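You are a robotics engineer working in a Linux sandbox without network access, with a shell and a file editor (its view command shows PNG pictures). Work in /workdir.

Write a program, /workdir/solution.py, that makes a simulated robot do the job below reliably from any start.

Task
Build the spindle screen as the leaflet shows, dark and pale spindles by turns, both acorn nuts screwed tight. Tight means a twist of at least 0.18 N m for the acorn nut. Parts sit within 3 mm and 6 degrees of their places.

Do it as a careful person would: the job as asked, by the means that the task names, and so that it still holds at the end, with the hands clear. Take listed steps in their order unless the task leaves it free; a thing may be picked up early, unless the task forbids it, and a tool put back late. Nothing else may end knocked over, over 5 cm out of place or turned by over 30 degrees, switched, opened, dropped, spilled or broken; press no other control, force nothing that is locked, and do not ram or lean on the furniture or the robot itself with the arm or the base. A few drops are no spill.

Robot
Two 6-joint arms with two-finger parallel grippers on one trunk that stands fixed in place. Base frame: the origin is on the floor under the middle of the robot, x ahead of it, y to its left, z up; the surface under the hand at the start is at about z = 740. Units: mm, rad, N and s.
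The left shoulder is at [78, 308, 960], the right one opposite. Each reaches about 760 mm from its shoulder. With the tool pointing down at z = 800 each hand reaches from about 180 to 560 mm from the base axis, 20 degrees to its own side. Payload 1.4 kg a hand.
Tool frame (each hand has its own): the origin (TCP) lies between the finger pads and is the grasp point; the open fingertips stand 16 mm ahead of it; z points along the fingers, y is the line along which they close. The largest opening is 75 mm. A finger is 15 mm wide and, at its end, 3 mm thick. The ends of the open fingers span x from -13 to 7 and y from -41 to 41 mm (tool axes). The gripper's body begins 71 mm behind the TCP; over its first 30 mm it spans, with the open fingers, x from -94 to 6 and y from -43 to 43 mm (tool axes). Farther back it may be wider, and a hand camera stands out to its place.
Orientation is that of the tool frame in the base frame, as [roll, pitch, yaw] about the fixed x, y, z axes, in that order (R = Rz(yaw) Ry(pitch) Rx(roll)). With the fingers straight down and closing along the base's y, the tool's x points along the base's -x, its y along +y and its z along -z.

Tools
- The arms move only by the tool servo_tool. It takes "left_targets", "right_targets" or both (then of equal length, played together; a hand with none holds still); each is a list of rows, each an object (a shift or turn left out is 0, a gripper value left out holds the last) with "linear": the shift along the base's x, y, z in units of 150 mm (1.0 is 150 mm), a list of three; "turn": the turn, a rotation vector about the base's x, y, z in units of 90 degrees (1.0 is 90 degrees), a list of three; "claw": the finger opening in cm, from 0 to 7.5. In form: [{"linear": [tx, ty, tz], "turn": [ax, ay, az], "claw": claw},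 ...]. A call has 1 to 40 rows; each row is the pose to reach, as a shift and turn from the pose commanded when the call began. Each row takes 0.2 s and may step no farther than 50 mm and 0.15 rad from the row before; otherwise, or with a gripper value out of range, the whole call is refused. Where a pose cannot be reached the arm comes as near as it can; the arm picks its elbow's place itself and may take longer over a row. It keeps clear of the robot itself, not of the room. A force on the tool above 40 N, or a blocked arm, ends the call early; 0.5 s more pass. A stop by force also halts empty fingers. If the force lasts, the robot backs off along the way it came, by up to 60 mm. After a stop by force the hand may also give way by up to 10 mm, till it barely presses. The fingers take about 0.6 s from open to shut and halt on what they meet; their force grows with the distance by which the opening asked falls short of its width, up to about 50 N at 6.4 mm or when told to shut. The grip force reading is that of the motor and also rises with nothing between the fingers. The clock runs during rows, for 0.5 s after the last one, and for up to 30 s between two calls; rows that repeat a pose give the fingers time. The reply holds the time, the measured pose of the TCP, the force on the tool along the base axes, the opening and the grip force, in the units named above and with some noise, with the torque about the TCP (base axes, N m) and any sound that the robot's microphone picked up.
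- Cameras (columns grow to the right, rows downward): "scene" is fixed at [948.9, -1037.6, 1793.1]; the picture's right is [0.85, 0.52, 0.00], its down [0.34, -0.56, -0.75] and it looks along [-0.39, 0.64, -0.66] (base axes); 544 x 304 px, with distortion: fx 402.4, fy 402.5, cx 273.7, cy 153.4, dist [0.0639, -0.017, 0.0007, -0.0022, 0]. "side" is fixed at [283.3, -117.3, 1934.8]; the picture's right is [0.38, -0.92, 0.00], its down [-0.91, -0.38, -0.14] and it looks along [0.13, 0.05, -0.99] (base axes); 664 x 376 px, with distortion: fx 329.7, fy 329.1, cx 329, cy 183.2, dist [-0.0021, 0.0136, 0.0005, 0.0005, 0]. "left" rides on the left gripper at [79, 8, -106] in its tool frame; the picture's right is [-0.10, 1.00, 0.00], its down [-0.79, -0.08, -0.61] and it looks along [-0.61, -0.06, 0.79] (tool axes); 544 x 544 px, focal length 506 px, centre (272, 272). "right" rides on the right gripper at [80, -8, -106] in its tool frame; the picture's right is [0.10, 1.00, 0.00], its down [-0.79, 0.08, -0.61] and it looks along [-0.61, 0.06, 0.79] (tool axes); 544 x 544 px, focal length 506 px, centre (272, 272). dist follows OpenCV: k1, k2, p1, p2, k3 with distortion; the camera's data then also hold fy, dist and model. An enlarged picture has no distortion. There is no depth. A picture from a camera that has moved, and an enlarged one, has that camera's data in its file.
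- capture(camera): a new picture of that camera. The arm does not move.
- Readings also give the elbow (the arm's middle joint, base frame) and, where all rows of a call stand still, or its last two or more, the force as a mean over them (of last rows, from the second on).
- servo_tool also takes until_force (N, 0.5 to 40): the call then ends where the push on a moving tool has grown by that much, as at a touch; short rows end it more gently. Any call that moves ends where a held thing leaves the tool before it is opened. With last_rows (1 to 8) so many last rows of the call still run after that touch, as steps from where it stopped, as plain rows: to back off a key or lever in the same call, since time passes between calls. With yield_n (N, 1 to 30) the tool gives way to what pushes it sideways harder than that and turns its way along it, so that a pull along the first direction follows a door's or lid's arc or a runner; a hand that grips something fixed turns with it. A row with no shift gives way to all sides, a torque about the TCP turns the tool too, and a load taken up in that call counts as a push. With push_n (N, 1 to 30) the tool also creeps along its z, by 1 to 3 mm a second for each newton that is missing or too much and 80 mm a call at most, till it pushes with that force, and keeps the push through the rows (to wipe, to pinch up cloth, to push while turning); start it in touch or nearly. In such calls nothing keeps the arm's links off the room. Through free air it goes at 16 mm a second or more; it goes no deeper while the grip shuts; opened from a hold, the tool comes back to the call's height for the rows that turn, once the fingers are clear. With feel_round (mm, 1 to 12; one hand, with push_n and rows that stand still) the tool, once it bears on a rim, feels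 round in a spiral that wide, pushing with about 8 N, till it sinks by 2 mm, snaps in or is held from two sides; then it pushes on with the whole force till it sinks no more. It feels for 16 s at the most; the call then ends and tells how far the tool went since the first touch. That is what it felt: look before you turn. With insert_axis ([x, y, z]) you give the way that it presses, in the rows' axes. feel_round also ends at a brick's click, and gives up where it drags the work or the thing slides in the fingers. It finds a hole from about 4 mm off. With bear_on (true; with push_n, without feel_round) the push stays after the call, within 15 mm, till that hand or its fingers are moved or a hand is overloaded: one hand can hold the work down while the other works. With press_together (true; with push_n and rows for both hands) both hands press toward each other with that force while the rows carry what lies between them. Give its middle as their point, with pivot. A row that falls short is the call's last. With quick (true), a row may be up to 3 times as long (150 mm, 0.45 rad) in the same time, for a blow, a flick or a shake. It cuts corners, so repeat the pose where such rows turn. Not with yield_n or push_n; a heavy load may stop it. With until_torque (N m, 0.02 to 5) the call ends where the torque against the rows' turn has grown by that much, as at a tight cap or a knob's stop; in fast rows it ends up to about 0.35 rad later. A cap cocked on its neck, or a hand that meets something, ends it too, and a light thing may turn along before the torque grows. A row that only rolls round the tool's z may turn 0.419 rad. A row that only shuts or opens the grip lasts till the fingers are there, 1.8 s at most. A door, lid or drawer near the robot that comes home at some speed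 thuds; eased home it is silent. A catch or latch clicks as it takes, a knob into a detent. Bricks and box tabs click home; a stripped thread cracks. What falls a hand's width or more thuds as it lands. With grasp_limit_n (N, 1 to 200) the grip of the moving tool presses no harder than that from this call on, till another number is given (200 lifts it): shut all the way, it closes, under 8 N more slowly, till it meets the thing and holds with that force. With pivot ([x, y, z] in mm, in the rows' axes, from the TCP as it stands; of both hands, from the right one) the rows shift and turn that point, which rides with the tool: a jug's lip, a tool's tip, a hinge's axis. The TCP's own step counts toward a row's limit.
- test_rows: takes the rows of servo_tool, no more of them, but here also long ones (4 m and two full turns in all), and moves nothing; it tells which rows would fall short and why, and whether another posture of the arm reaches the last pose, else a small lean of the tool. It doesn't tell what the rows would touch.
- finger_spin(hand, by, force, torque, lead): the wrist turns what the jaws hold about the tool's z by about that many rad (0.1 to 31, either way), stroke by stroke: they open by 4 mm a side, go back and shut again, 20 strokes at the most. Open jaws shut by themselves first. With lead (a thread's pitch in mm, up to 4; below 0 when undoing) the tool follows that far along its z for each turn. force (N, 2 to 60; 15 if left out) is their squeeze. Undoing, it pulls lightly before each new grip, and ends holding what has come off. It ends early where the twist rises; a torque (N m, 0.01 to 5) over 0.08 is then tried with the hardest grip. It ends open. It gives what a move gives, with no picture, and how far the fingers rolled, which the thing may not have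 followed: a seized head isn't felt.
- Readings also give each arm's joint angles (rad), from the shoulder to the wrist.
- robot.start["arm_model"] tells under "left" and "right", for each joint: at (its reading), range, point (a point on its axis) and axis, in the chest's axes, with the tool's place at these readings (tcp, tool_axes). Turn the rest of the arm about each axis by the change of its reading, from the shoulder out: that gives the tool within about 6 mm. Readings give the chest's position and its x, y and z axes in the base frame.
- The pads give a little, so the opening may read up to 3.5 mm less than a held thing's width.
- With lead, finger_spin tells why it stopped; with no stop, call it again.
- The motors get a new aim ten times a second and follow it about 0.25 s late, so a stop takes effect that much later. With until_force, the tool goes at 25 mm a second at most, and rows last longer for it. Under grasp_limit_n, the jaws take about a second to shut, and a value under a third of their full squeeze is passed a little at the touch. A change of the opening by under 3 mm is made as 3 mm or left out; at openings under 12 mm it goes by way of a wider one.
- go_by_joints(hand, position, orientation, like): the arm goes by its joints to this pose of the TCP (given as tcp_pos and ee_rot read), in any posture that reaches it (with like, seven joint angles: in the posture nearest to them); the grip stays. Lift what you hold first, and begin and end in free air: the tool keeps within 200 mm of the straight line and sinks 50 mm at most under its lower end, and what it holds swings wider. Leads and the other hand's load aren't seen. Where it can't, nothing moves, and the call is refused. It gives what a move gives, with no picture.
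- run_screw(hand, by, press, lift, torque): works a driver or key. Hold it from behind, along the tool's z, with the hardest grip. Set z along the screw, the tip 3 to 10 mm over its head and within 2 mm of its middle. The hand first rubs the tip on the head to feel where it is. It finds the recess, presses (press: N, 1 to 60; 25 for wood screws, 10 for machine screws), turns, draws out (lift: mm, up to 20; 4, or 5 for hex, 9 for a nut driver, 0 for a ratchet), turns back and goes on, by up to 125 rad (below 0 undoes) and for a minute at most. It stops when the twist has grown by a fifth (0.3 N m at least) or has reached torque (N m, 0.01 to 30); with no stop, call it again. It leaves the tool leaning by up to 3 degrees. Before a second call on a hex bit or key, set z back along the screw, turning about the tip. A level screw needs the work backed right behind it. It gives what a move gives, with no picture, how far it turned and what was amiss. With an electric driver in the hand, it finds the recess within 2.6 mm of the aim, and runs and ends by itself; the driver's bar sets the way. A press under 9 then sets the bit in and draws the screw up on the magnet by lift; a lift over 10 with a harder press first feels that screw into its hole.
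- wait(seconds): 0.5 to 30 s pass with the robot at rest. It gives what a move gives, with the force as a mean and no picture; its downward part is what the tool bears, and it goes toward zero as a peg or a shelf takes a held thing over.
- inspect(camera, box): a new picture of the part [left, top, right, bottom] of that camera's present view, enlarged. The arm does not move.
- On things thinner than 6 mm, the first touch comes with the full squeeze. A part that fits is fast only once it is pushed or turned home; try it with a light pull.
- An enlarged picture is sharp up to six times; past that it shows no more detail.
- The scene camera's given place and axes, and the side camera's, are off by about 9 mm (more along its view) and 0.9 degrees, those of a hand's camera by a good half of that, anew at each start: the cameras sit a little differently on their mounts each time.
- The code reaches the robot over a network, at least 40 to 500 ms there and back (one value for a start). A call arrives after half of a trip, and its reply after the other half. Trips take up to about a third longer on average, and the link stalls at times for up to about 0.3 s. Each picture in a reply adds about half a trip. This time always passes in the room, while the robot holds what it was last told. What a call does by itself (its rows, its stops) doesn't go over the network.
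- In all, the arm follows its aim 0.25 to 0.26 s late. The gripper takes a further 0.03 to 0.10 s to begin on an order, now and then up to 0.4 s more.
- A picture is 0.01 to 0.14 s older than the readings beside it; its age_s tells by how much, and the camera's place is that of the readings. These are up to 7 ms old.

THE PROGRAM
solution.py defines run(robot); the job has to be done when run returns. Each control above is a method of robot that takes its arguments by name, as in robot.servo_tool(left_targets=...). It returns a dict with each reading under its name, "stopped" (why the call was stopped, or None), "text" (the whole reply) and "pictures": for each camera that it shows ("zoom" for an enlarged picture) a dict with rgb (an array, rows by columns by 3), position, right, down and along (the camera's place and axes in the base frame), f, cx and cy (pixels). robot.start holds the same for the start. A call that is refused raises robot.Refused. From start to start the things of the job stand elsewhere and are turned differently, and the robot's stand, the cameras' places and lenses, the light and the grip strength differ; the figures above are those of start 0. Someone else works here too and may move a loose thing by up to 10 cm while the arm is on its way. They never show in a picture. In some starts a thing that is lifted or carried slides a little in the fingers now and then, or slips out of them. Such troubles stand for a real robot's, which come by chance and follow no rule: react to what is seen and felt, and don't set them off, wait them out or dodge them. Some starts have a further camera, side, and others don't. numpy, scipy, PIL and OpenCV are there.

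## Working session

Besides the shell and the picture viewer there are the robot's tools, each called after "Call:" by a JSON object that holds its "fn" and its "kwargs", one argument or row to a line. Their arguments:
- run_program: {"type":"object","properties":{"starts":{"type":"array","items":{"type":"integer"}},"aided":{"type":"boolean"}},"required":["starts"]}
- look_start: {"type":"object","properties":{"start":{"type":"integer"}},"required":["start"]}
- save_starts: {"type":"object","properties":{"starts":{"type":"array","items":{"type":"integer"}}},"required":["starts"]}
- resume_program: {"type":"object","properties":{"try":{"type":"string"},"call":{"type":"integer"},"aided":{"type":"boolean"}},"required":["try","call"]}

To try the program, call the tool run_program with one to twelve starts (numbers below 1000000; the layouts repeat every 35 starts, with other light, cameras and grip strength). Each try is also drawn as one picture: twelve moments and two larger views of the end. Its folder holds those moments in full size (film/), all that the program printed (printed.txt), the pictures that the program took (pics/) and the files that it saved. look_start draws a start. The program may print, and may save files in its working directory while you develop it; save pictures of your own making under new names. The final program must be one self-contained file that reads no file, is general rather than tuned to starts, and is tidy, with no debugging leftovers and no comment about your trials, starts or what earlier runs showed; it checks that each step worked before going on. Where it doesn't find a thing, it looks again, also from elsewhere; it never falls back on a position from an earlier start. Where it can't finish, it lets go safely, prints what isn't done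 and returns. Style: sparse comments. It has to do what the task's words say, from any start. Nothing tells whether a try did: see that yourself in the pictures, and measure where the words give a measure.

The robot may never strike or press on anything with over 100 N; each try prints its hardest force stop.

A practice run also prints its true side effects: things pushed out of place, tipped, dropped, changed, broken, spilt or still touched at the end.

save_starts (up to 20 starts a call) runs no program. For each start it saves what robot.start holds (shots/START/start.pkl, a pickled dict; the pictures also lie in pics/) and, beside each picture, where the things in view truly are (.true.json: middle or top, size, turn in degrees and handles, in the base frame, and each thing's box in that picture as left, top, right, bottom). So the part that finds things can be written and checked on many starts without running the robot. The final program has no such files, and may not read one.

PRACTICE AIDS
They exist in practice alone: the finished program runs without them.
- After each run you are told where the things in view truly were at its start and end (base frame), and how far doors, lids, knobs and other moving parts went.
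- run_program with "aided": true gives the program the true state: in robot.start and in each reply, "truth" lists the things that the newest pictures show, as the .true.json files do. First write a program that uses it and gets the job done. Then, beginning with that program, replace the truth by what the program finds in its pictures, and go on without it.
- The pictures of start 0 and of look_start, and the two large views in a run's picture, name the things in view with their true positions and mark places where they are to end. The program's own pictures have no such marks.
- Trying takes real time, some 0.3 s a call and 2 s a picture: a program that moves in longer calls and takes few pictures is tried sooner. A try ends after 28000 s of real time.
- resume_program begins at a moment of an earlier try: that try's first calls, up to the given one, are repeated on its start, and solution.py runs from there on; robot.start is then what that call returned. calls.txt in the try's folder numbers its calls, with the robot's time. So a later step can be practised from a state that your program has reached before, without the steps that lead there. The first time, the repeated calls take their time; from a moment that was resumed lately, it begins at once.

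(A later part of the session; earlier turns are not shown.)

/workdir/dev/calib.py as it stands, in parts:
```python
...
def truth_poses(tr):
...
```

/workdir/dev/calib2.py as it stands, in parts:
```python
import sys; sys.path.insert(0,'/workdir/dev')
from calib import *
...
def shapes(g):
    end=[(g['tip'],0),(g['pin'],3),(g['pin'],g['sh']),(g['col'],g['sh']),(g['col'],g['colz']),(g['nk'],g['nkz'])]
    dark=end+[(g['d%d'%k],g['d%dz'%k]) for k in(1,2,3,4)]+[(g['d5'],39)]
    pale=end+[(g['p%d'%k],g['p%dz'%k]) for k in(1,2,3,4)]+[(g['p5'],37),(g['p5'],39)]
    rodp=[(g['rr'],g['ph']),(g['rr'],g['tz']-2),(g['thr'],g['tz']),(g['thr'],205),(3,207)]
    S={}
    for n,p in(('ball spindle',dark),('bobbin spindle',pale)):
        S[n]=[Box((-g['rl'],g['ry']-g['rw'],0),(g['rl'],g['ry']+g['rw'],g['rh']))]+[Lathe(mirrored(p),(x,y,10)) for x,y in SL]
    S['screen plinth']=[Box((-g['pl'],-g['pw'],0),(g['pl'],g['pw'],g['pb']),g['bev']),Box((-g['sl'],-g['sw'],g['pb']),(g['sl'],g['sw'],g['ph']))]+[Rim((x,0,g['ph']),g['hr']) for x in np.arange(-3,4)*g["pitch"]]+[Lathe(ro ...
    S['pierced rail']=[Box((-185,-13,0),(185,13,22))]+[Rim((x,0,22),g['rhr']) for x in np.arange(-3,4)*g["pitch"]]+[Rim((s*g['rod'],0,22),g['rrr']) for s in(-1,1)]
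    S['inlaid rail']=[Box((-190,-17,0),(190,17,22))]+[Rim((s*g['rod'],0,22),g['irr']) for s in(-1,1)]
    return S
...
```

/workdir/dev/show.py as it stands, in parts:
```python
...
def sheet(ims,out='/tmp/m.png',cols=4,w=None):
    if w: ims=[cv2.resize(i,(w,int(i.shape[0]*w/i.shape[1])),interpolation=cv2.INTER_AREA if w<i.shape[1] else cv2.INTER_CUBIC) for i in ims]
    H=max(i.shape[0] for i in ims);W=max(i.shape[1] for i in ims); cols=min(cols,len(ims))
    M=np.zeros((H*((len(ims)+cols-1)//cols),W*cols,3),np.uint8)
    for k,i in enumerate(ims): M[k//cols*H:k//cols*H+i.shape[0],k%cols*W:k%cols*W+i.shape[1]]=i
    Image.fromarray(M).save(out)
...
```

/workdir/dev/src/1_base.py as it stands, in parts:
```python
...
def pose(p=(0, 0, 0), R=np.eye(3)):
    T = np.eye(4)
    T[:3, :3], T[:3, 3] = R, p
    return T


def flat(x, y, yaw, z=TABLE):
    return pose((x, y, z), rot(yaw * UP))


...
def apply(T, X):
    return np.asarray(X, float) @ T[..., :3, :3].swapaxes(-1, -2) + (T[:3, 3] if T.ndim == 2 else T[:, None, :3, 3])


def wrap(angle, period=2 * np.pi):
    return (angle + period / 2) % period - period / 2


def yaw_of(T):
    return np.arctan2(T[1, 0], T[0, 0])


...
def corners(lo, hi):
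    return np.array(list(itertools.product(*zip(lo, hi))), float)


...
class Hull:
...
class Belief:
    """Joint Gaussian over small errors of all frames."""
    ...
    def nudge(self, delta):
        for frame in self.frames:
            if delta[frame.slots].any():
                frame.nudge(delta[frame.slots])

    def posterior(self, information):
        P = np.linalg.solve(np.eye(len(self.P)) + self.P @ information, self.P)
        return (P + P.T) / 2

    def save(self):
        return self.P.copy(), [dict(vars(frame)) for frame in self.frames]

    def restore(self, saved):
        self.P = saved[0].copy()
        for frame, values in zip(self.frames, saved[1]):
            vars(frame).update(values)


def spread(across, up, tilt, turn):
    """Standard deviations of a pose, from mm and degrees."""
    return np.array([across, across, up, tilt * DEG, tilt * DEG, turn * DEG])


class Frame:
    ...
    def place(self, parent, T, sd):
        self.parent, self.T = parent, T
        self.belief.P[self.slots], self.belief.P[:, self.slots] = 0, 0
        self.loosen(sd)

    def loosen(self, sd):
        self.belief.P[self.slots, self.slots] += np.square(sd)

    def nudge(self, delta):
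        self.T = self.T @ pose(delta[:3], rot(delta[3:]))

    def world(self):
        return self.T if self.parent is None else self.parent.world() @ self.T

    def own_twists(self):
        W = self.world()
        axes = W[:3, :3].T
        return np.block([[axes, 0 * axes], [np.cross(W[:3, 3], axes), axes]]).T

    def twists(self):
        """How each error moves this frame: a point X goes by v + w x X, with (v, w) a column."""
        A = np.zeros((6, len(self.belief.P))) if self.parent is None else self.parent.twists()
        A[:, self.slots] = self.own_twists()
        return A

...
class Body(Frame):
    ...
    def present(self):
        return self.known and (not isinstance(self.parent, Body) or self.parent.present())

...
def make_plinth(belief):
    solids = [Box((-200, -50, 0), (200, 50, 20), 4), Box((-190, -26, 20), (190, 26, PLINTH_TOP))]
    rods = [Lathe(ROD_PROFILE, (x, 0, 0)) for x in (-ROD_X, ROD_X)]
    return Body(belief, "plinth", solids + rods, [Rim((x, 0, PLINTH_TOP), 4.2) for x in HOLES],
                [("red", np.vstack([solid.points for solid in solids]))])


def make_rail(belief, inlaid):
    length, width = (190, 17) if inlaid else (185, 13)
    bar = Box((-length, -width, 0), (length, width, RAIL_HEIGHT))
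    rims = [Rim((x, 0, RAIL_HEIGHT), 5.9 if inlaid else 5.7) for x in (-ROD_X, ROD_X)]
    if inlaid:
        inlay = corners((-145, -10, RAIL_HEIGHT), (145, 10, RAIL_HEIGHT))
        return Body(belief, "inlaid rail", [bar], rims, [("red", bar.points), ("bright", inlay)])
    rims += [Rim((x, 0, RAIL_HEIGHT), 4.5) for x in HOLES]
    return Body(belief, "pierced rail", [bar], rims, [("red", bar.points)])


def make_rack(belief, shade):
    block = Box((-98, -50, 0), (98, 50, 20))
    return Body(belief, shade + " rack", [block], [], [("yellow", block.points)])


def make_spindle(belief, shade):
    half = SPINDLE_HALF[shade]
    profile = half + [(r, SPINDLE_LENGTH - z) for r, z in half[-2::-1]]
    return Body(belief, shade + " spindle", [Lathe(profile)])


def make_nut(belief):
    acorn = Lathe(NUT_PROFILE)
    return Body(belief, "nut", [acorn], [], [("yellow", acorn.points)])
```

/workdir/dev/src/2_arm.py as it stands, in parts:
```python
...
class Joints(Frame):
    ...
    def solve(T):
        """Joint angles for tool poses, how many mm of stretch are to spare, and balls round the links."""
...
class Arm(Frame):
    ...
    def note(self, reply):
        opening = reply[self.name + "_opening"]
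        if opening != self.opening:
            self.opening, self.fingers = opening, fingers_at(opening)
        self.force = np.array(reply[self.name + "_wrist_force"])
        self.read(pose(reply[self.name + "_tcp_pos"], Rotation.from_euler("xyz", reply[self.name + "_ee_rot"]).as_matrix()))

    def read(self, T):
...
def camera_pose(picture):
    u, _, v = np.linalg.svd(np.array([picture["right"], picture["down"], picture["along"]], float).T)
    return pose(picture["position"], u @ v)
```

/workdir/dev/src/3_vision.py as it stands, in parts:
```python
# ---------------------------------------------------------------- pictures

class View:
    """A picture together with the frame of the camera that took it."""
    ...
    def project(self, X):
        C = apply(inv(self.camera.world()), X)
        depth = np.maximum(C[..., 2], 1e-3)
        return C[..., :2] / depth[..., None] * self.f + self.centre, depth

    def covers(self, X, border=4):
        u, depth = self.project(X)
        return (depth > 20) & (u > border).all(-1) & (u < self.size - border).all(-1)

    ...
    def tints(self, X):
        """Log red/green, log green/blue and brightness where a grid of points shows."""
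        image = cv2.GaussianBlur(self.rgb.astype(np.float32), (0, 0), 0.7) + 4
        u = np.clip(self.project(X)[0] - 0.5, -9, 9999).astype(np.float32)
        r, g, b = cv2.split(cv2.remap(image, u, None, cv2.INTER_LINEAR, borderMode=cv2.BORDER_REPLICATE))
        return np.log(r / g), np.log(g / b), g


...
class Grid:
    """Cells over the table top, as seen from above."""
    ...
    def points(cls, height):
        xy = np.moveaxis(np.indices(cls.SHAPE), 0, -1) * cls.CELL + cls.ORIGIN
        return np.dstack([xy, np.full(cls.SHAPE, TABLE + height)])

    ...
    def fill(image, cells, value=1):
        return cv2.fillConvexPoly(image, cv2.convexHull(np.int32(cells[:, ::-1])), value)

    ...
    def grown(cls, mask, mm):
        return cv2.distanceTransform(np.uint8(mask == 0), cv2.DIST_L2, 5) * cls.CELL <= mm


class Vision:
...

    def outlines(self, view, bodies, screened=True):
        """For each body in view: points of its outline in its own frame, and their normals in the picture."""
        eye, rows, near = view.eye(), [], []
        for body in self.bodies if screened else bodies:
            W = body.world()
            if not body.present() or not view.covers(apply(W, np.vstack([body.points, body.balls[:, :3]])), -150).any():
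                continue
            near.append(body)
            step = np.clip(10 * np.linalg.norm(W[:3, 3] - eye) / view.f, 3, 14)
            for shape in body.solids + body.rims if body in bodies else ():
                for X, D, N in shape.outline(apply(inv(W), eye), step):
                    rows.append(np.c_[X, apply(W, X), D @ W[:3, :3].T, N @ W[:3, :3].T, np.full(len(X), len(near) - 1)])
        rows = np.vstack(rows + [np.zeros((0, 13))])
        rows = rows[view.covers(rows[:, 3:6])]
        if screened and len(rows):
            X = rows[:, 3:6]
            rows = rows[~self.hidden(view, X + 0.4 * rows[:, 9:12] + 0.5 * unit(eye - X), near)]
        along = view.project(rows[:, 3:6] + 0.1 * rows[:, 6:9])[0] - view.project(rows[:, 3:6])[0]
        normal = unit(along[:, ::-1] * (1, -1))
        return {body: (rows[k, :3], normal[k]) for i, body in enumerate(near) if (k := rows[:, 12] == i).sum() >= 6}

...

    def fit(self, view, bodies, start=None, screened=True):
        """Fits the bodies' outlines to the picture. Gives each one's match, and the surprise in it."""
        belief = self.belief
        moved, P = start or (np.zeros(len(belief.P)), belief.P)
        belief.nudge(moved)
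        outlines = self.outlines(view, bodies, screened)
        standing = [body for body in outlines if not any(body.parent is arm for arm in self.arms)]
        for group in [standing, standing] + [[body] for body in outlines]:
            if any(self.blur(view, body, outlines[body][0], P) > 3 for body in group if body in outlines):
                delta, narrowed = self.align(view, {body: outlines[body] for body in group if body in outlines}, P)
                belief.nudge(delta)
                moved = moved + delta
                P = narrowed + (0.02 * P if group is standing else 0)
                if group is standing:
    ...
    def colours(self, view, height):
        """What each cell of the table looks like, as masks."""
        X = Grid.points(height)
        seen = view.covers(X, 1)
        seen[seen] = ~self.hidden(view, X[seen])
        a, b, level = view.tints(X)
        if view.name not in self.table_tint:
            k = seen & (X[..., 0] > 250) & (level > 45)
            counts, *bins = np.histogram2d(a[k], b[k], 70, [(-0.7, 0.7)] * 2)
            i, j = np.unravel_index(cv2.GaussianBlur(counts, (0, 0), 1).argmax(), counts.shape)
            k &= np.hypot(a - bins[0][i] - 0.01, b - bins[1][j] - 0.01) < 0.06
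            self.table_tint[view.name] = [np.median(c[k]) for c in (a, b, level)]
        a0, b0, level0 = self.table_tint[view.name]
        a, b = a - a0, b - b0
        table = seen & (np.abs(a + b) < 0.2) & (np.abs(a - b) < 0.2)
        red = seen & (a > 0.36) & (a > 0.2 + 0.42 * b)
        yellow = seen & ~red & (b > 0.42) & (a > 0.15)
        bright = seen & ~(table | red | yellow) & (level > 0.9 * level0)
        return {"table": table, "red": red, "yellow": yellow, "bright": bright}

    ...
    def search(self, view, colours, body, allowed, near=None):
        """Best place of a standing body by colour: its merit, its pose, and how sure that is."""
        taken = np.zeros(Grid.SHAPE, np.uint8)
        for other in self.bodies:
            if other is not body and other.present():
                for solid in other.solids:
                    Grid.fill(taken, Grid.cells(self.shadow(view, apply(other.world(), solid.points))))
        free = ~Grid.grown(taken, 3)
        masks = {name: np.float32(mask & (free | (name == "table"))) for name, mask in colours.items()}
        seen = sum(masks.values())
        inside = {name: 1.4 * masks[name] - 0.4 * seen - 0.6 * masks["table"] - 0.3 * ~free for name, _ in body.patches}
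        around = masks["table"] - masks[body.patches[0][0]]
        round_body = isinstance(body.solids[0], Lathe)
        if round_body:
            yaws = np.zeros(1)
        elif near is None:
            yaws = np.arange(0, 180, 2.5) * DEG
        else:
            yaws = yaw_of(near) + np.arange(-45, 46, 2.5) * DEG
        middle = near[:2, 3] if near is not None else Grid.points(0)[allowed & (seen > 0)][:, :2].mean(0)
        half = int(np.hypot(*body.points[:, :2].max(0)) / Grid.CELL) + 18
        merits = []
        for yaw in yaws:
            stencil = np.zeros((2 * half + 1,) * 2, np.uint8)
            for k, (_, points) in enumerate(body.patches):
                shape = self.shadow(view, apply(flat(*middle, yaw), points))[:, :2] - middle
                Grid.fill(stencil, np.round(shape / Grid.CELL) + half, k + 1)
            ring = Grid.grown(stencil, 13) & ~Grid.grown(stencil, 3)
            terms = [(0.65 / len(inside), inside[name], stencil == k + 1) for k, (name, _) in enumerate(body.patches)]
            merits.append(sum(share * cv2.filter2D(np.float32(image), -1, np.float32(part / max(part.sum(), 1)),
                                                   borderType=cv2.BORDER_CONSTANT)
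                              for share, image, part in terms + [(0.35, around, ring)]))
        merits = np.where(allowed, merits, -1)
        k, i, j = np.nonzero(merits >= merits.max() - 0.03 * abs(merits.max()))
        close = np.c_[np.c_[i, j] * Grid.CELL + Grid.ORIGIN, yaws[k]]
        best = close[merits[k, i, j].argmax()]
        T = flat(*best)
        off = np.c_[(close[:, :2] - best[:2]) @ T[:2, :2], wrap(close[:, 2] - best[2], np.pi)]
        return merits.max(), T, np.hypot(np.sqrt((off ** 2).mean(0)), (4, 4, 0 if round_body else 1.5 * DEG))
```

```bash
cd /workdir/dev/src && cat > 4_world.py <<'E'
class World(Vision):
    """The kit's parts, and how pictures find and follow them."""

    STANDING = spread(40, 0.05, 0.03, 10)
    SEATED = spread(0.25, 0.3, 1.0, 0)

    def __init__(self, start):
        belief = Belief()
        arms = [Arm(belief, name, start) for name in ("left", "right")]
        self.cameras = {name: Frame(belief, None, camera_pose(picture), spread(8, 14, 0.8, 0.8))
                        for name, picture in start["pictures"].items() if name in ("scene", "side")}
        self.plinth, self.pierced, self.inlaid = make_plinth(belief), make_rail(belief, False), make_rail(belief, True)
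        self.racks = {shade: make_rack(belief, shade) for shade in SPINDLE_HALF}
        self.nuts = [make_nut(belief) for _ in range(2)]
        self.loose = [self.plinth, self.inlaid, self.pierced, *self.racks.values(), *self.nuts]
        self.spindles = []
        for (shade, rack), (x, y) in itertools.product(self.racks.items(), SLOTS):
            self.spindles.append(make_spindle(belief, shade))
            self.spindles[-1].put(rack, pose((x, y, PIN)), self.SEATED)
        super().__init__(belief, arms, self.loose + self.spindles)
        self.bare = np.zeros(Grid.SHAPE, bool)

    def riders(self, body):
        return [other for other in self.bodies if other.parent is body and other.known]

    def calibrate_camera(self, arm, view):
        """Places a hand's camera by the fingers that it sees."""
        hulls = [Hull((FINGER + (0, arm.opening / 2, 0)) * (1, side, 1), FINGER_EDGES) for side in (1, -1)]
        fingers = Body(self.belief, "fingers", hulls)
        fingers.put(arm, pose(), np.zeros(6))
        saved = self.belief.save()
        if self.fit(view, [fingers], screened=False)[0].get(fingers, (0,))[0] < self.GOOD:
            self.belief.restore(saved)
            return False
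        return True

    def study(self, view):
        """Updates the belief from a picture. Gives, for each body in view, whether it was there."""
        belief = self.belief
        for body in self.bodies:
            if body.present():
                body.loosen(spread(0.05, 0, 0, 0.02) if body.parent is None else
                            spread(0.15, 0.15, 0.2, 0.1) if body.parent in self.arms else spread(0.02, 0.02, 0.1, 0))
        saved = belief.save()
        match, surprise = self.fit(view, self.bodies)
        poor = [body for body, (merit, _) in match.items() if merit < self.GOOD]
        if not poor and surprise < 45:
            return dict.fromkeys(match, True)
        belief.restore(saved)
        if surprise >= 45:
            for body in match:
                body.loosen(spread(3, 0, 0, 0.7) if body.parent is None else
                            spread(1.5, 1.5, 2, 1) if body.parent in self.arms else spread(0.2, 1, 1.5, 0))
            if view.camera.parent is not None:
                view.camera.parent.loosen(2 * Arm.WANDER)
        rest = [body for body in match if body not in poor and body.parent not in poor]
        there = dict.fromkeys(match, False)
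        there.update({body: merit >= self.GOOD for body, (merit, _) in self.fit(view, rest)[0].items()})
        colours = None
        for body in poor:
            if body.parent is None and match[body][1] >= 12:
                colours = colours or self.colours(view, self.LEVEL)
                there.update(self.find(view, colours, body, body.T))
            elif body.parent is not None and not there[body]:
                far = spread(4, 5, 8, 3) if body.parent in self.arms else spread(0.3, 3, 3, 0)
                there[body] = self.refit(view, body, far)
        for rack in self.racks.values():
            seen = [there[spindle] for spindle in self.riders(rack) if spindle in there]
            if there.get(rack) and len(seen) > 2 and np.mean(seen) < 0.5:
                there.update(self.find(view, colours or self.colours(view, self.LEVEL), rack, rack.T))
        return there

    def refit(self, view, body, sd):
        saved = self.belief.save()
        body.loosen(sd)
        if self.fit(view, [body])[0].get(body, (0,))[0] >= self.GOOD + 0.1:
            return True
        self.belief.restore(saved)
        return False

    def table_top(self, colours=None):
        """The table's outline, as far as it has been seen."""
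        bare = np.uint8(self.bare if colours is None else self.bare | colours["table"])
        cells = np.argwhere(cv2.morphologyEx(bare, cv2.MORPH_OPEN, np.ones((9, 9))))
        return Grid.fill(np.zeros(Grid.SHAPE, np.uint8), cells) > 0 if len(cells) else bare > 0

    def find(self, view, colours, body, near=None):
        """Looks for a standing body, anywhere or around its last place. Gives what was then matched."""
        allowed = Grid.grown(self.table_top(colours), 6)
        if near is not None:
            allowed = np.linalg.norm(Grid.points(0) - near[:3, 3], axis=2) < 135
        if not (allowed & colours[body.patches[0][0]]).any():
            return {}
        saved, best = self.belief.save(), (self.GOOD + 0.08, None, {})
        body.known = False
        merit, T, sd = self.search(view, colours, body, allowed, near)
        is_rack = body in self.racks.values()
        if is_rack and near is None:
            body = self.racks[self.shade_at(view, T)]
        if merit > 0.4 and sd[0] < 15 and not body.known:
            for turn in (0, np.pi) if is_rack else (0,):
                self.belief.restore(saved)
                body.put(None, T @ flat(0, 0, turn, 0), self.STANDING * (1, 1, 1, 1, 1, sd[2] > 0))
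                B = np.linalg.solve(body.own_twists(), body.twists() - view.camera.twists())[[0, 1, 5]]
                start = self.belief.posterior(B.T / np.maximum(sd, DEG) ** 2 @ B)
                match = self.fit(view, [body] + self.riders(body), start)[0]
                if body in match and match[body][0] >= self.GOOD:
                    worth = 0.5 * match[body][0] + 0.5 * np.mean([m for m, _ in match.values()])
                    if worth > best[0]:
                        best = worth, self.belief.save(), {b: m >= self.GOOD for b, (m, _) in match.items()}
        self.belief.restore(best[1] or saved)
        return best[2]

    @staticmethod
    def shade_at(view, T):
        X = apply(T, np.dstack([*np.meshgrid(np.arange(-85, 86, 2), np.arange(-40, 41, 2)), np.full((41, 86), 25)]))
        level = view.tints(X)[2][view.covers(X)]
        return "dark" if np.percentile(level, 4) < 0.55 * np.median(level) else "pale"

    def explore(self, view):
        """Studies a picture, and searches all of it for the parts that are still missing."""
        there = self.study(view)
        colours = self.colours(view, self.LEVEL)
        for body in self.loose + list(self.racks.values()):
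            if not body.known:
                found = self.find(view, colours, body)
                there.update(found)
                if found and body is self.plinth:
                    colours = self.colours(view, self.LEVEL)
        return there


E
cd /workdir && sed -i 's/def fit(self, view, bodies, start=None, screened=True):/def fit(self, view, bodies, first_guess=None, screened=True):/; s/        moved, P = start or (np.zeros(len(belief.P)), belief.P)/        moved, P = np.zeros(len(belief.P)), belief.P if first_guess is None else first_guess/' dev/src/3_vision.py && python3 - <<'E'
import re
p='/workdir/dev/src/3_vision.py'; s=open(p).read()
s=s.replace("        belief.nudge(moved)\n        outlines","        outlines")
s=s.replace("for body in self.bodies if screened else bodies:","for body in self.bodies if screened else bodies:")
open(p,'w').write(s)
E
cat > dev/build.sh <<'E'
#!/bin/sh
cat /workdir/dev/src/*.py > /workdir/dev/main.py
E
chmod +x dev/build.sh; dev/build.sh
cat > dev/util.py <<'E'
import os; os.environ['OMP_NUM_THREADS']='1'; os.environ['OPENBLAS_NUM_THREADS']='1'
import sys,pickle,json,glob,time; sys.path.insert(0,'/workdir/dev')
import main as M; from main import *
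from show import sheet,lab,plot
cv2.setNumThreads(1)
np.set_printoptions(precision=2,suppress=True,linewidth=170)
def truth(s):
    import calib
    tr={}
    for f in glob.glob(f'/workdir/shots/{s%35}/pics/*.true.json'):
        for t in json.load(open(f))['things']: tr[(t['name'],tuple(t['centre']))]=t
    T=calib.truth_poses(list(tr.values()))
    return {'plinth':T['screen plinth'],'pierced rail':T['pierced rail'],'inlaid rail':T['inlaid rail'],'dark rack':T['ball spindle'],'pale rack':T['bobbin spindle']}
def undist(p):
    if 'dist' not in p: return p
    K=np.array([[p['f'],0,p['cx']-.5],[0,p['fy'],p['cy']-.5],[0,0,1]]); K2=K.copy(); K2[1,1]=p['f']
    return {**p,'rgb':cv2.undistort(p['rgb'],K,np.array(p['dist']),None,K2)}
def overlay(w,view,there=None,z=1,text='',bodies=None,screened=True):
    im=cv2.resize((255*(view.rgb/255.)**0.75).astype(np.uint8),None,fx=z,fy=z,interpolation=cv2.INTER_CUBIC)
    for b,(X,n) in w.outlines(view,bodies or w.bodies,screened).items():
        col=(0,255,0) if there is None or there.get(b) else (255,0,255)
        for p in view.project(apply(b.world(),X))[0]: cv2.circle(im,(int((p[0]*z-.5)*16),int((p[1]*z-.5)*16)),10,col,-1,cv2.LINE_AA,4)
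    cv2.putText(im,str(text),(4,16),0,0.55,(255,255,0),1,cv2.LINE_AA); return im
E
cat > /tmp/t1.py <<'E'
import sys; sys.path.insert(0,'/workdir/dev')
from util import *
ims=[]
for s in (12,3,6,9,15,27):
    st=pickle.load(open('/workdir/runs/011_start%d/start.pkl'%s,'rb')); L=pickle.load(open('/workdir/runs/011_start%d/log.pkl'%s,'rb')); TP=truth(s)
    for p in L[:2]:
        w=World(st)
        for a in w.arms: a.note(p['state'])
        assert np.allclose(camera_pose(p),w.cameras[p['cam']].T,atol=1e-2)
        v=View(p['cam'],p,w.cameras[p['cam']]); t=time.time(); th=w.explore(v)
        print(s,p['cam'],'%.1fs'%(time.time()-t),[(b.name[:6],*np.round(b.T[:2,3]-TP[b.name][:2,3]).astype(int).tolist(),int(np.degrees(wrap(yaw_of(b.T)-yaw_of(TP[b.name]),2*np.pi if 'rack' in b.name else np.pi)))) if b.name in TP else b.T[:2,3].round().tolist() for b in w.loose if b.known])
        im=overlay(w,v,th,text='%d %s'%(s,p['cam'])); ims.append(cv2.resize(im,(533,301),interpolation=cv2.INTER_AREA))
sheet(ims,cols=3)
E
python3 /tmp/t1.py
```

```text
12 scene 5.7s [('plinth', 4, -8, 0), ('inlaid', 2, -6, 0), ('pierce', 3, -7, 0), ('dark r', 7, -8, 0), ('pale r', 0, -9, -1), [381.0, 189.0]]
12 side 6.1s [('plinth', -5, -1, 0), ('inlaid', -5, -2, 0), ('pierce', -5, -2, 0), ('dark r', -6, -1, 0), ('pale r', -4, -2, 0)]
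3 scene 6.1s [('plinth', 6, -31, 1), ('pale r', 15, -35, 0), [272.0, -143.0]]
3 side 6.1s [('plinth', -6, -12, 0), ('inlaid', -9, -9, 0), ('pierce', -7, -11, 0), ('dark r', -3, -11, 0), ('pale r', -10, -12, 0)]
6 scene 5.8s [('plinth', -3, -4, 0), ('pierce', -2, -5, 0), ('dark r', -6, -6, 0), ('pale r', 1, -4, 0), [317.0, 207.0], [197.0, -176.0]]
6 side 5.9s [('plinth', -15, -1, 0), ('pierce', -16, -2, 0), ('dark r', -15, 0, 0), ('pale r', -15, -3, 0), [304.0, 212.0]]
9 scene 7.9s [('plinth', -13, 12, 0), ('dark r', 20, -735, -26), [219.0, 273.0], [444.0, 390.0]]
9 side 7.5s [('plinth', -13, 6, 0), ('inlaid', -14, 6, 0), ('pierce', -14, 6, 0), ('dark r', -13, 7, 0), ('pale r', -13, 6, 0), [203.0, -226.0]]
15 scene 7.1s [('plinth', 7, 5, 0), ('pierce', 7, 10, 0), ('dark r', 9, 5, 0), ('pale r', 3, 6, 0), [453.0, 391.0]]
15 side 7.5s [('plinth', -17, 0, 0), ('inlaid', -17, 0, 0), ('pierce', -17, 0, 0), ('dark r', -17, 1, 0), ('pale r', -17, 0, 0), [422.0, 384.0], [220.0, -218.0]]
27 scene 6.1s [('inlaid', -10, -15, 0), ('dark r', -8, -15, 0), ('pale r', -15, -17, 0), [266.0, -167.0]]
27 side 5.8s [('plinth', -1, 4, 0), ('inlaid', -2, 3, 0), ('pierce', -2, 3, 0), ('dark r', -2, 4, 0), ('pale r', 0, 3, 0), [249.0, 401.0], [278.0, -151.0]]/workdir/dev/main.py:611: RuntimeWarning: overflow encountered in multiply
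  return cv2.distanceTransform(np.uint8(mask == 0), cv2.DIST_L2, 5) * cls.CELL <= mm
```

View /tmp/m.png

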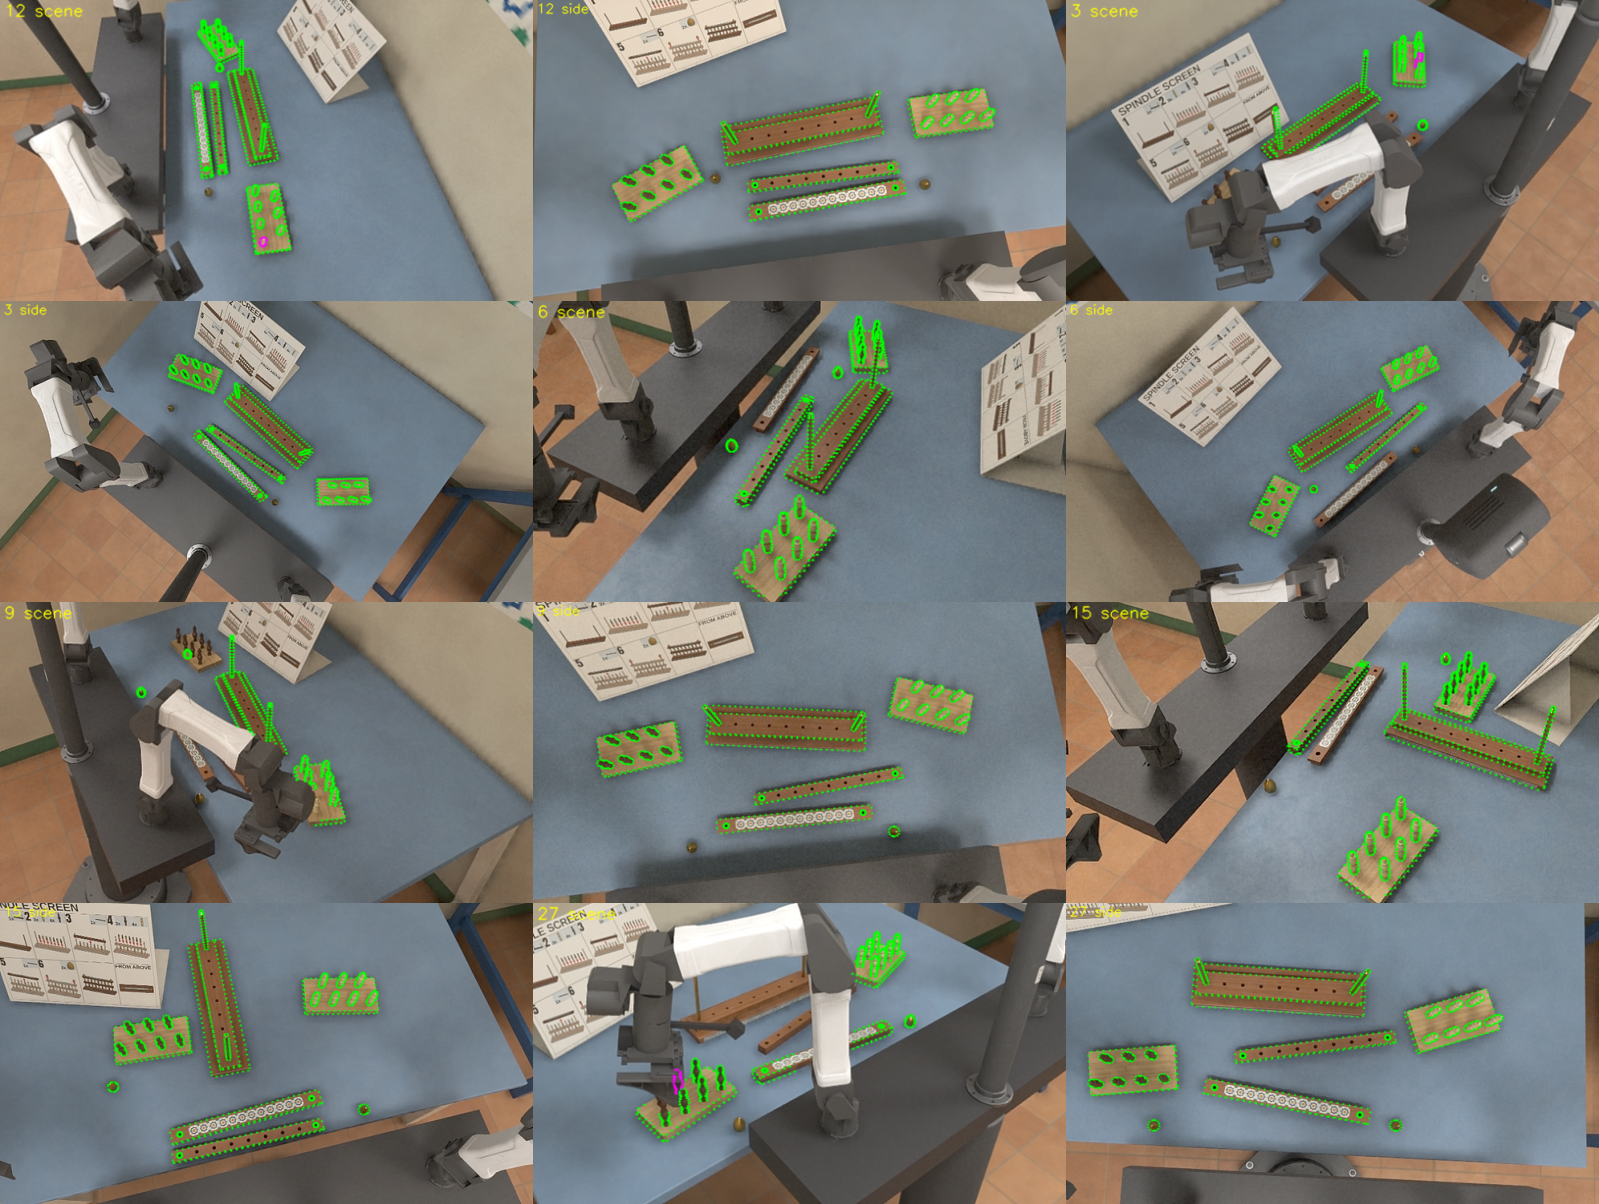

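```bash
cd /workdir
python3 - <<'E'
p='/workdir/dev/src/3_vision.py'; s=open(p).read()
s=s.replace("cv2.DIST_L2, 5) * cls.CELL <= mm","cv2.DIST_L2, 5) <= mm / cls.CELL")
s=s.replace("(level > 0.9 * level0)","(level > 0.65 * level0)")
open(p,'w').write(s)
E
dev/build.sh; cat >> dev/util.py <<'E'
def classes(c):
    im=np.zeros(Grid.SHAPE+(3,),np.uint8)
    for k,col in(('table',(40,60,160)),('red',(220,40,40)),('yellow',(230,220,40)),('bright',(255,255,255))): im[c[k]]=col
    return np.ascontiguousarray(im[::-1,::-1])
E
cat > /tmp/t2.py <<'E'
import sys; sys.path.insert(0,'/workdir/dev')
from util import *
ims=[]
for s in (12,3,6,9,15,27):
    st=pickle.load(open('/workdir/runs/011_start%d/start.pkl'%s,'rb')); L=pickle.load(open('/workdir/runs/011_start%d/log.pkl'%s,'rb'))
    for p in L[:2]:
        w=World(st)
        for a in w.arms: a.note(p['state'])
        v=View(p['cam'],p,w.cameras[p['cam']]); ims.append(classes(w.colours(v,11)))
sheet(ims,cols=3,w=533)
E
python3 /tmp/t2.py
```

```text
(no output)
```

View /tmp/m.png

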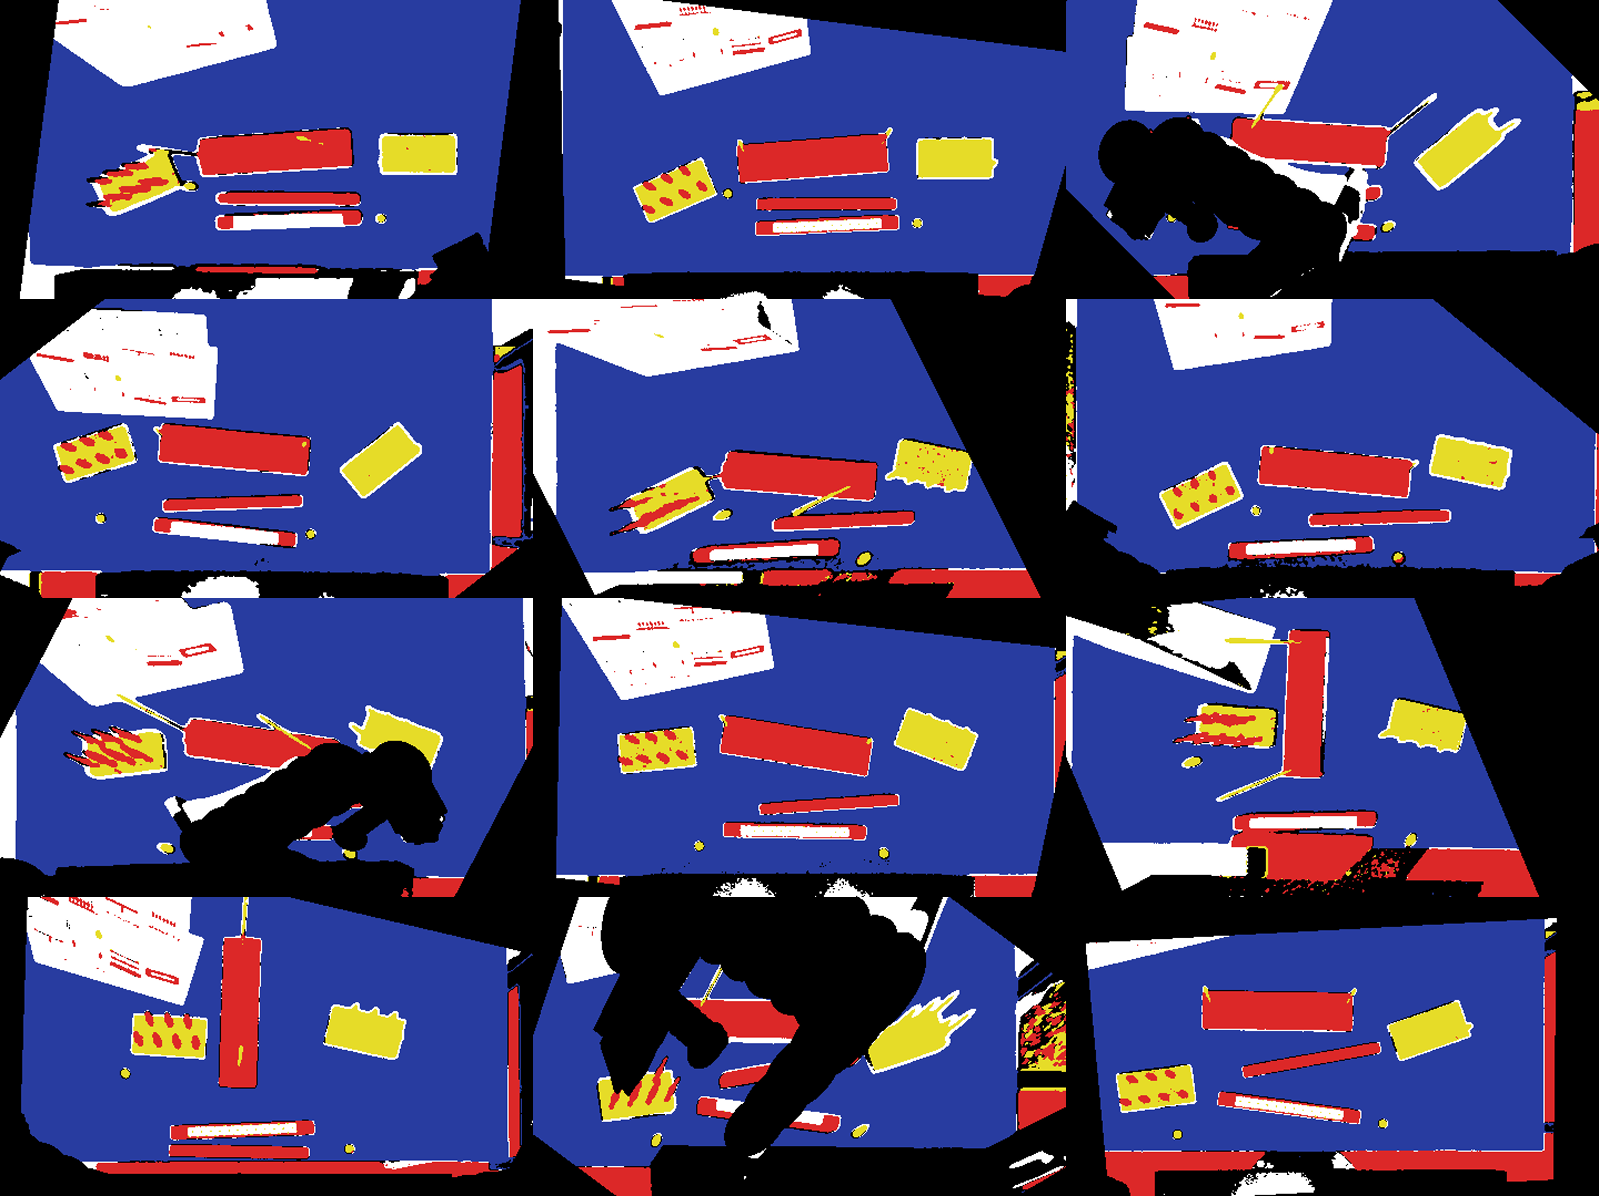

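```bash
cd /workdir && python3 - <<'E'
p='/workdir/dev/src/3_vision.py'; s=open(p).read()
old=s[s.index("        masks = {name: np.float32"):s.index("        round_body =")]
new='''        masks = {name: np.float32(mask & (free | (name == "table"))) for name, mask in colours.items()}
        warm = masks["red"] + masks["yellow"]
        likeness = {"red": masks["red"] - 0.5 * masks["yellow"] - 0.5 * masks["bright"],
                    "yellow": masks["yellow"] + 0.3 * masks["red"] - 0.3 * masks["bright"],
                    "bright": masks["bright"] - 0.5 * warm}
        inside = {name: likeness[name] - masks["table"] - 0.3 * ~free for name, _ in body.patches}
        around = masks["table"] - warm + 0.4 * ~free * (1 - masks["table"])
'''
s=s.replace(old,new)
s=s.replace("Grid.points(0)[allowed & (seen > 0)][:, :2].mean(0)","Grid.points(0)[allowed & (warm + masks[\"table\"] > 0)][:, :2].mean(0)")
s=s.replace("""            terms = [(0.65 / len(inside), inside[name], stencil == k + 1) for k, (name, _) in enumerate(body.patches)]""",
"""            core = stencil * ~Grid.grown(stencil == 0, 4)
            terms = [(0.55 / len(inside), inside[name], core == k + 1) for k, (name, _) in enumerate(body.patches)]""")
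s=s.replace("[(0.35, around, ring)]","[(0.45, around, ring)]")
open(p,'w').write(s)
p='/workdir/dev/src/4_world.py'; s=open(p).read()
s=s.replace("self.shade_at(view, T)","self.shade_at(view, colours, T)").replace("merit > 0.4 and","merit > (0.6 if near is None else 0.35) and")
old=s[s.index("    @staticmethod\n    def shade_at"):s.index("    def explore")]
new='''    def shade_at(self, view, colours, T):
        """A rack with dark spindles shows patches of dark brown."""
        cells = Grid.fill(np.zeros(Grid.SHAPE, np.uint8), Grid.cells(apply(T, corners((-95, -47, 0), (95, 47, 0))))) > 0
        level = view.tints(Grid.points(self.LEVEL))[2]
        dark = colours["red"] & (level < 0.6 * np.median(level[cells & colours["yellow"]]))
        return "dark" if dark[cells].mean() > 0.05 else "pale"

'''
s=s.replace(old,new)
s=s.replace("if is_rack and near is None:","if is_rack and near is None and merit > 0.6:")
open(p,'w').write(s)
E
dev/build.sh; python3 /tmp/t1.py
cat > /tmp/t3.py <<'E'
import sys; sys.path.insert(0,'/workdir/dev')
from util import *
out={}
for s in range(int(sys.argv[1]),35,2):
    st=pickle.load(open('/workdir/shots/%d/start.pkl'%s,'rb')); TP=truth(s); w=World(st); vs=[]
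    for cam in('side','scene','side'):
        v=View(cam,undist(st['pictures'][cam]),w.cameras[cam]); th=w.explore(v); vs.append(v)
    P=w.plinth.T; G=TP['plinth']@flat(0,0,0 if abs(wrap(yaw_of(P)-yaw_of(TP['plinth'])))<1.5 else np.pi,0)@inv(P)
    bare=np.zeros(Grid.SHAPE,bool)
    for v in vs: bare|=w.colours(v,0)['table']
    w.bare=bare; top=w.table_top(); X=apply(G,Grid.points(0)[top]); k=abs(X[:,1])<400
    print(s,'edge',round(np.percentile(X[k,0],0.2)),'y',X[:,1].min().round(),X[:,1].max().round(),[(b.name[:6],round(np.linalg.norm((G@b.T)[:2,3]-TP[b.name][:2,3])),int(np.degrees(wrap(yaw_of(G@b.T)-yaw_of(TP[b.name]),2*np.pi if 'rack' in b.name else np.pi)))) if b.name in TP else (G@b.T)[:2,3].round().astype(int).tolist() for b in w.loose[1:] if b.known],flush=True)
    out[s]=dict(edge=np.percentile(X[k,0],0.2),nuts=[(G@b.T)[:2,3] for b in w.nuts if b.known],bare=apply(G,Grid.points(0)[bare]))
pickle.dump(out,open('/tmp/lay%s.pkl'%sys.argv[1],'wb'))
E
(python3 /tmp/t3.py 0 > /tmp/o0 2>&1 & python3 /tmp/t3.py 1 > /tmp/o1 2>&1; wait); cat /tmp/o0 /tmp/o1 | sort -n | sed "s/'//g"
```

```text
12 scene 7.0s [('plinth', 5, -8, 0), ('inlaid', 2, -6, 0), ('pierce', 4, -6, 0), ('dark r', 8, -8, 0), ('pale r', 1, -8, -1), [382.0, 190.0], [296.0, -319.0]]
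12 side 6.6s [('plinth', -5, -1, 0), ('inlaid', -5, -2, 0), ('pierce', -5, -2, 0), ('dark r', -6, -1, 0), ('pale r', -4, -2, 0)]
3 scene 6.5s [('plinth', 0, -11, 1), ('pale r', 6, -12, 0), [266.0, -122.0]]
3 side 6.2s [('plinth', -6, -12, 0), ('inlaid', -8, -9, 0), ('pierce', -6, -10, 0), ('dark r', -3, -11, 0), ('pale r', -9, -12, 0), [254.0, -119.0], [297.0, 449.0]]
6 scene 7.3s [('plinth', -3, -4, 0), ('pierce', -2, -5, 0), ('dark r', -6, -6, 0), ('pale r', 1, -4, 0), [317.0, 207.0], [196.0, -176.0]]
6 side 6.1s [('plinth', -14, -1, 0), ('pierce', -16, -2, 0), ('dark r', -15, 0, 0), ('pale r', -15, -3, 0), [305.0, 212.0], [183.0, -171.0]]
9 scene 7.4s [('plinth', -13, 11, 0), [220.0, 271.0], [205.0, -221.0]]
9 side 6.8s [('plinth', -14, 6, 0), ('inlaid', -14, 6, 0), ('pierce', -14, 6, 0), ('dark r', -14, 7, 0), ('pale r', -13, 6, 0)]
15 scene 6.8s [('plinth', 7, 4, 0), ('dark r', 10, 4, 0), ('pale r', 3, 5, 0), [452.0, 390.0], [243.0, -207.0]]
15 side 6.3s [('plinth', -17, 0, 0), ('inlaid', -17, 0, 0), ('pierce', -17, 0, 0), ('dark r', -17, 0, 0), ('pale r', -17, 0, 0), [422.0, 384.0], [220.0, -218.0]]
27 scene 5.5s [('dark r', -9, -15, 0), ('pale r', -14, -18, 0), [266.0, -168.0], [242.0, 383.0]]
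27 side 5.8s [('plinth', -1, 3, 0), ('inlaid', -2, 3, 0), ('pierce', -2, 3, 0), ('dark r', -3, 3, 0), ('pale r', -1, 3, 0)]
0 edge 250 y -730.0 598.0 [(inlaid, 3, 1), (pierce, 2, 0), (dark r, 2, 0), (pale r, 1, 0), [386, 142], [314, -340]]
1 edge 201 y -706.0 697.0 [(pierce, 3, 0), (dark r, 2, 0), (pale r, 2, 0), [269, 173]]
2 edge 248 y -710.0 698.0 [(inlaid, 3, 0), (pierce, 2, 0), (dark r, 2, 0), (pale r, 4, 0), [350, -263], [410, 360]]
3 edge -206 y 203.0 1055.0 [(inlaid, 277, 85), (dark r, 432, 85), (pale r, 901, 86), [629, 346], [64, 433]]
4 edge 159 y -596.0 720.0 [(pierce, 0, 0), (dark r, 2, 0), (pale r, 1, 0), [223, -148]]
5 edge 252 y -718.0 698.0 [(inlaid, 1, 0), (pierce, 1, 0), (dark r, 1, 0), (pale r, 3, 0), [304, -237], [331, 332]]
6 edge 157 y -709.0 701.0 [(pierce, 0, 0), (dark r, 3, 0), (pale r, 3, 0), [200, -171], [317, 216]]
7 edge 203 y -603.0 719.0 [(inlaid, 1, 0), (pierce, 1, 0), (dark r, 1, 0), (pale r, 1, 0), [436, 419], [280, -138]]
8 edge 254 y -732.0 650.0 [(inlaid, 1, 0), (pierce, 1, 0), (dark r, 1, 0), (pale r, 2, 0), [345, -337], [411, 185]]
9 edge 154 y -708.0 697.0 [(inlaid, 1, 0), (pierce, 0, 0), (dark r, 1, 0), (pale r, 1, 0), [218, -233], [235, 266]]
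10 edge 205 y -718.0 600.0 [(inlaid, 2, 0), (pierce, 1, 0), (dark r, 2, 0), (pale r, 3, 0), [328, 229], [366, -395]]
11 edge 157 y -702.0 700.0 [(pierce, 1, 0), (dark r, 1, 0), (pale r, 2, 0), [366, -335], [365, 102]]
12 edge 157 y -719.0 647.0 [(inlaid, 0, 0), (pierce, 0, 0), (dark r, 2, 0), (pale r, 2, 0)]
13 edge 199 y -722.0 647.0 [(pierce, 1, 0), (dark r, 2, 0), (pale r, 2, 0), [360, -318], [336, 291]]
14 edge 204 y -727.0 649.0 [(inlaid, 1, 0), (pierce, 0, 0), (dark r, 2, 0), (pale r, 1, 0), [334, 231], [252, -365]]
15 edge 206 y -649.0 716.0 [(inlaid, 1, 0), (pierce, 1, 0), (dark r, 1, 0), (pale r, 1, 0), [442, 386], [237, -214]]
16 edge 151 y -704.0 701.0 [(dark r, 3, 0), (pale r, 3, 0), [317, -176], [259, 237]]
17 edge -111 y -844.0 81.0 [(inlaid, 384, -83), (pierce, 298, -84), (dark r, 932, -84), (pale r, 228, -84), [916, -24]]
18 edge 253 y -701.0 698.0 [(inlaid, 2, 0), (pierce, 1, 0), (dark r, 2, 0), (pale r, 1, 0), [385, -316], [423, 214]]
19 edge 155 y -705.0 703.0 [(pierce, 2, 0), (dark r, 3, 0), (pale r, 2, 0), [272, -178], [206, 307]]
20 edge 202 y -719.0 647.0 [(inlaid, 1, 0), (pierce, 1, 0), (dark r, 1, 0), (pale r, 2, 0), [292, 281], [247, -183]]
21 edge 200 y -704.0 699.0 [(inlaid, 2, 0), (pierce, 1, 0), (dark r, 2, 0), (pale r, 3, 0), [271, 301], [369, -331]]
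22 edge 249 y -718.0 597.0 [(dark r, 0, 0), (pale r, 2, 0), [313, 197], [328, -395]]
23 edge 249 y -652.0 715.0 [(inlaid, 3, 0), (pierce, 3, 0), (dark r, 3, 0), (pale r, 2, 0), [340, 382]]
24 edge 154 y -681.0 725.0 [(pierce, 2, 0), (dark r, 3, 0), (pale r, 4, 0), [249, -216], [250, 289]]
25 edge 203 y -723.0 649.0 [(dark r, 2, 0), (pale r, 3, 0), [374, 244], [279, -290]]
26 edge 108 y -651.0 711.0 [(pierce, 2, 0), (dark r, 0, 0), (pale r, 2, 0), [249, -182], [287, 384]]
27 edge 196 y -608.0 723.0 [(pierce, 2, 0), (dark r, 2, 0), (pale r, 4, 0), [277, -154], [258, 400]]
28 edge 203 y -724.0 602.0 [(inlaid, 1, 0), (pierce, 1, 0), (dark r, 3, 0), (pale r, 2, 0), [382, 220], [354, -460]]
29 edge 253 y -726.0 651.0 [(inlaid, 4, 0), (pierce, 2, 0), (dark r, 3, 0), (pale r, 3, 0), [431, -411], [324, 160]]
30 edge 204 y -721.0 599.0 [(inlaid, 3, 0), (pierce, 1, 0), (dark r, 1, 0), (pale r, 3, 0), [264, 72], [353, -331]]
31 edge -38 y -913.0 -79.0 [(pierce, 449, -81), (dark r, 916, -82), (pale r, 245, -82), [395, -294], [937, -214]]
32 edge 157 y -721.0 601.0 [(inlaid, 1, 0), (pierce, 1, 0), (dark r, 2, 0), (pale r, 1, 0), [280, 135], [259, -417]]
33 edge 251 y -650.0 710.0 [(inlaid, 2, 0), (pierce, 2, 0), (dark r, 3, 0), (pale r, 0, 0), [367, 324], [302, -197]]
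34 edge 248 y -706.0 597.0 [(dark r, 3, 0), (pale r, 2, 0), [334, 212], [318, -338]]
```

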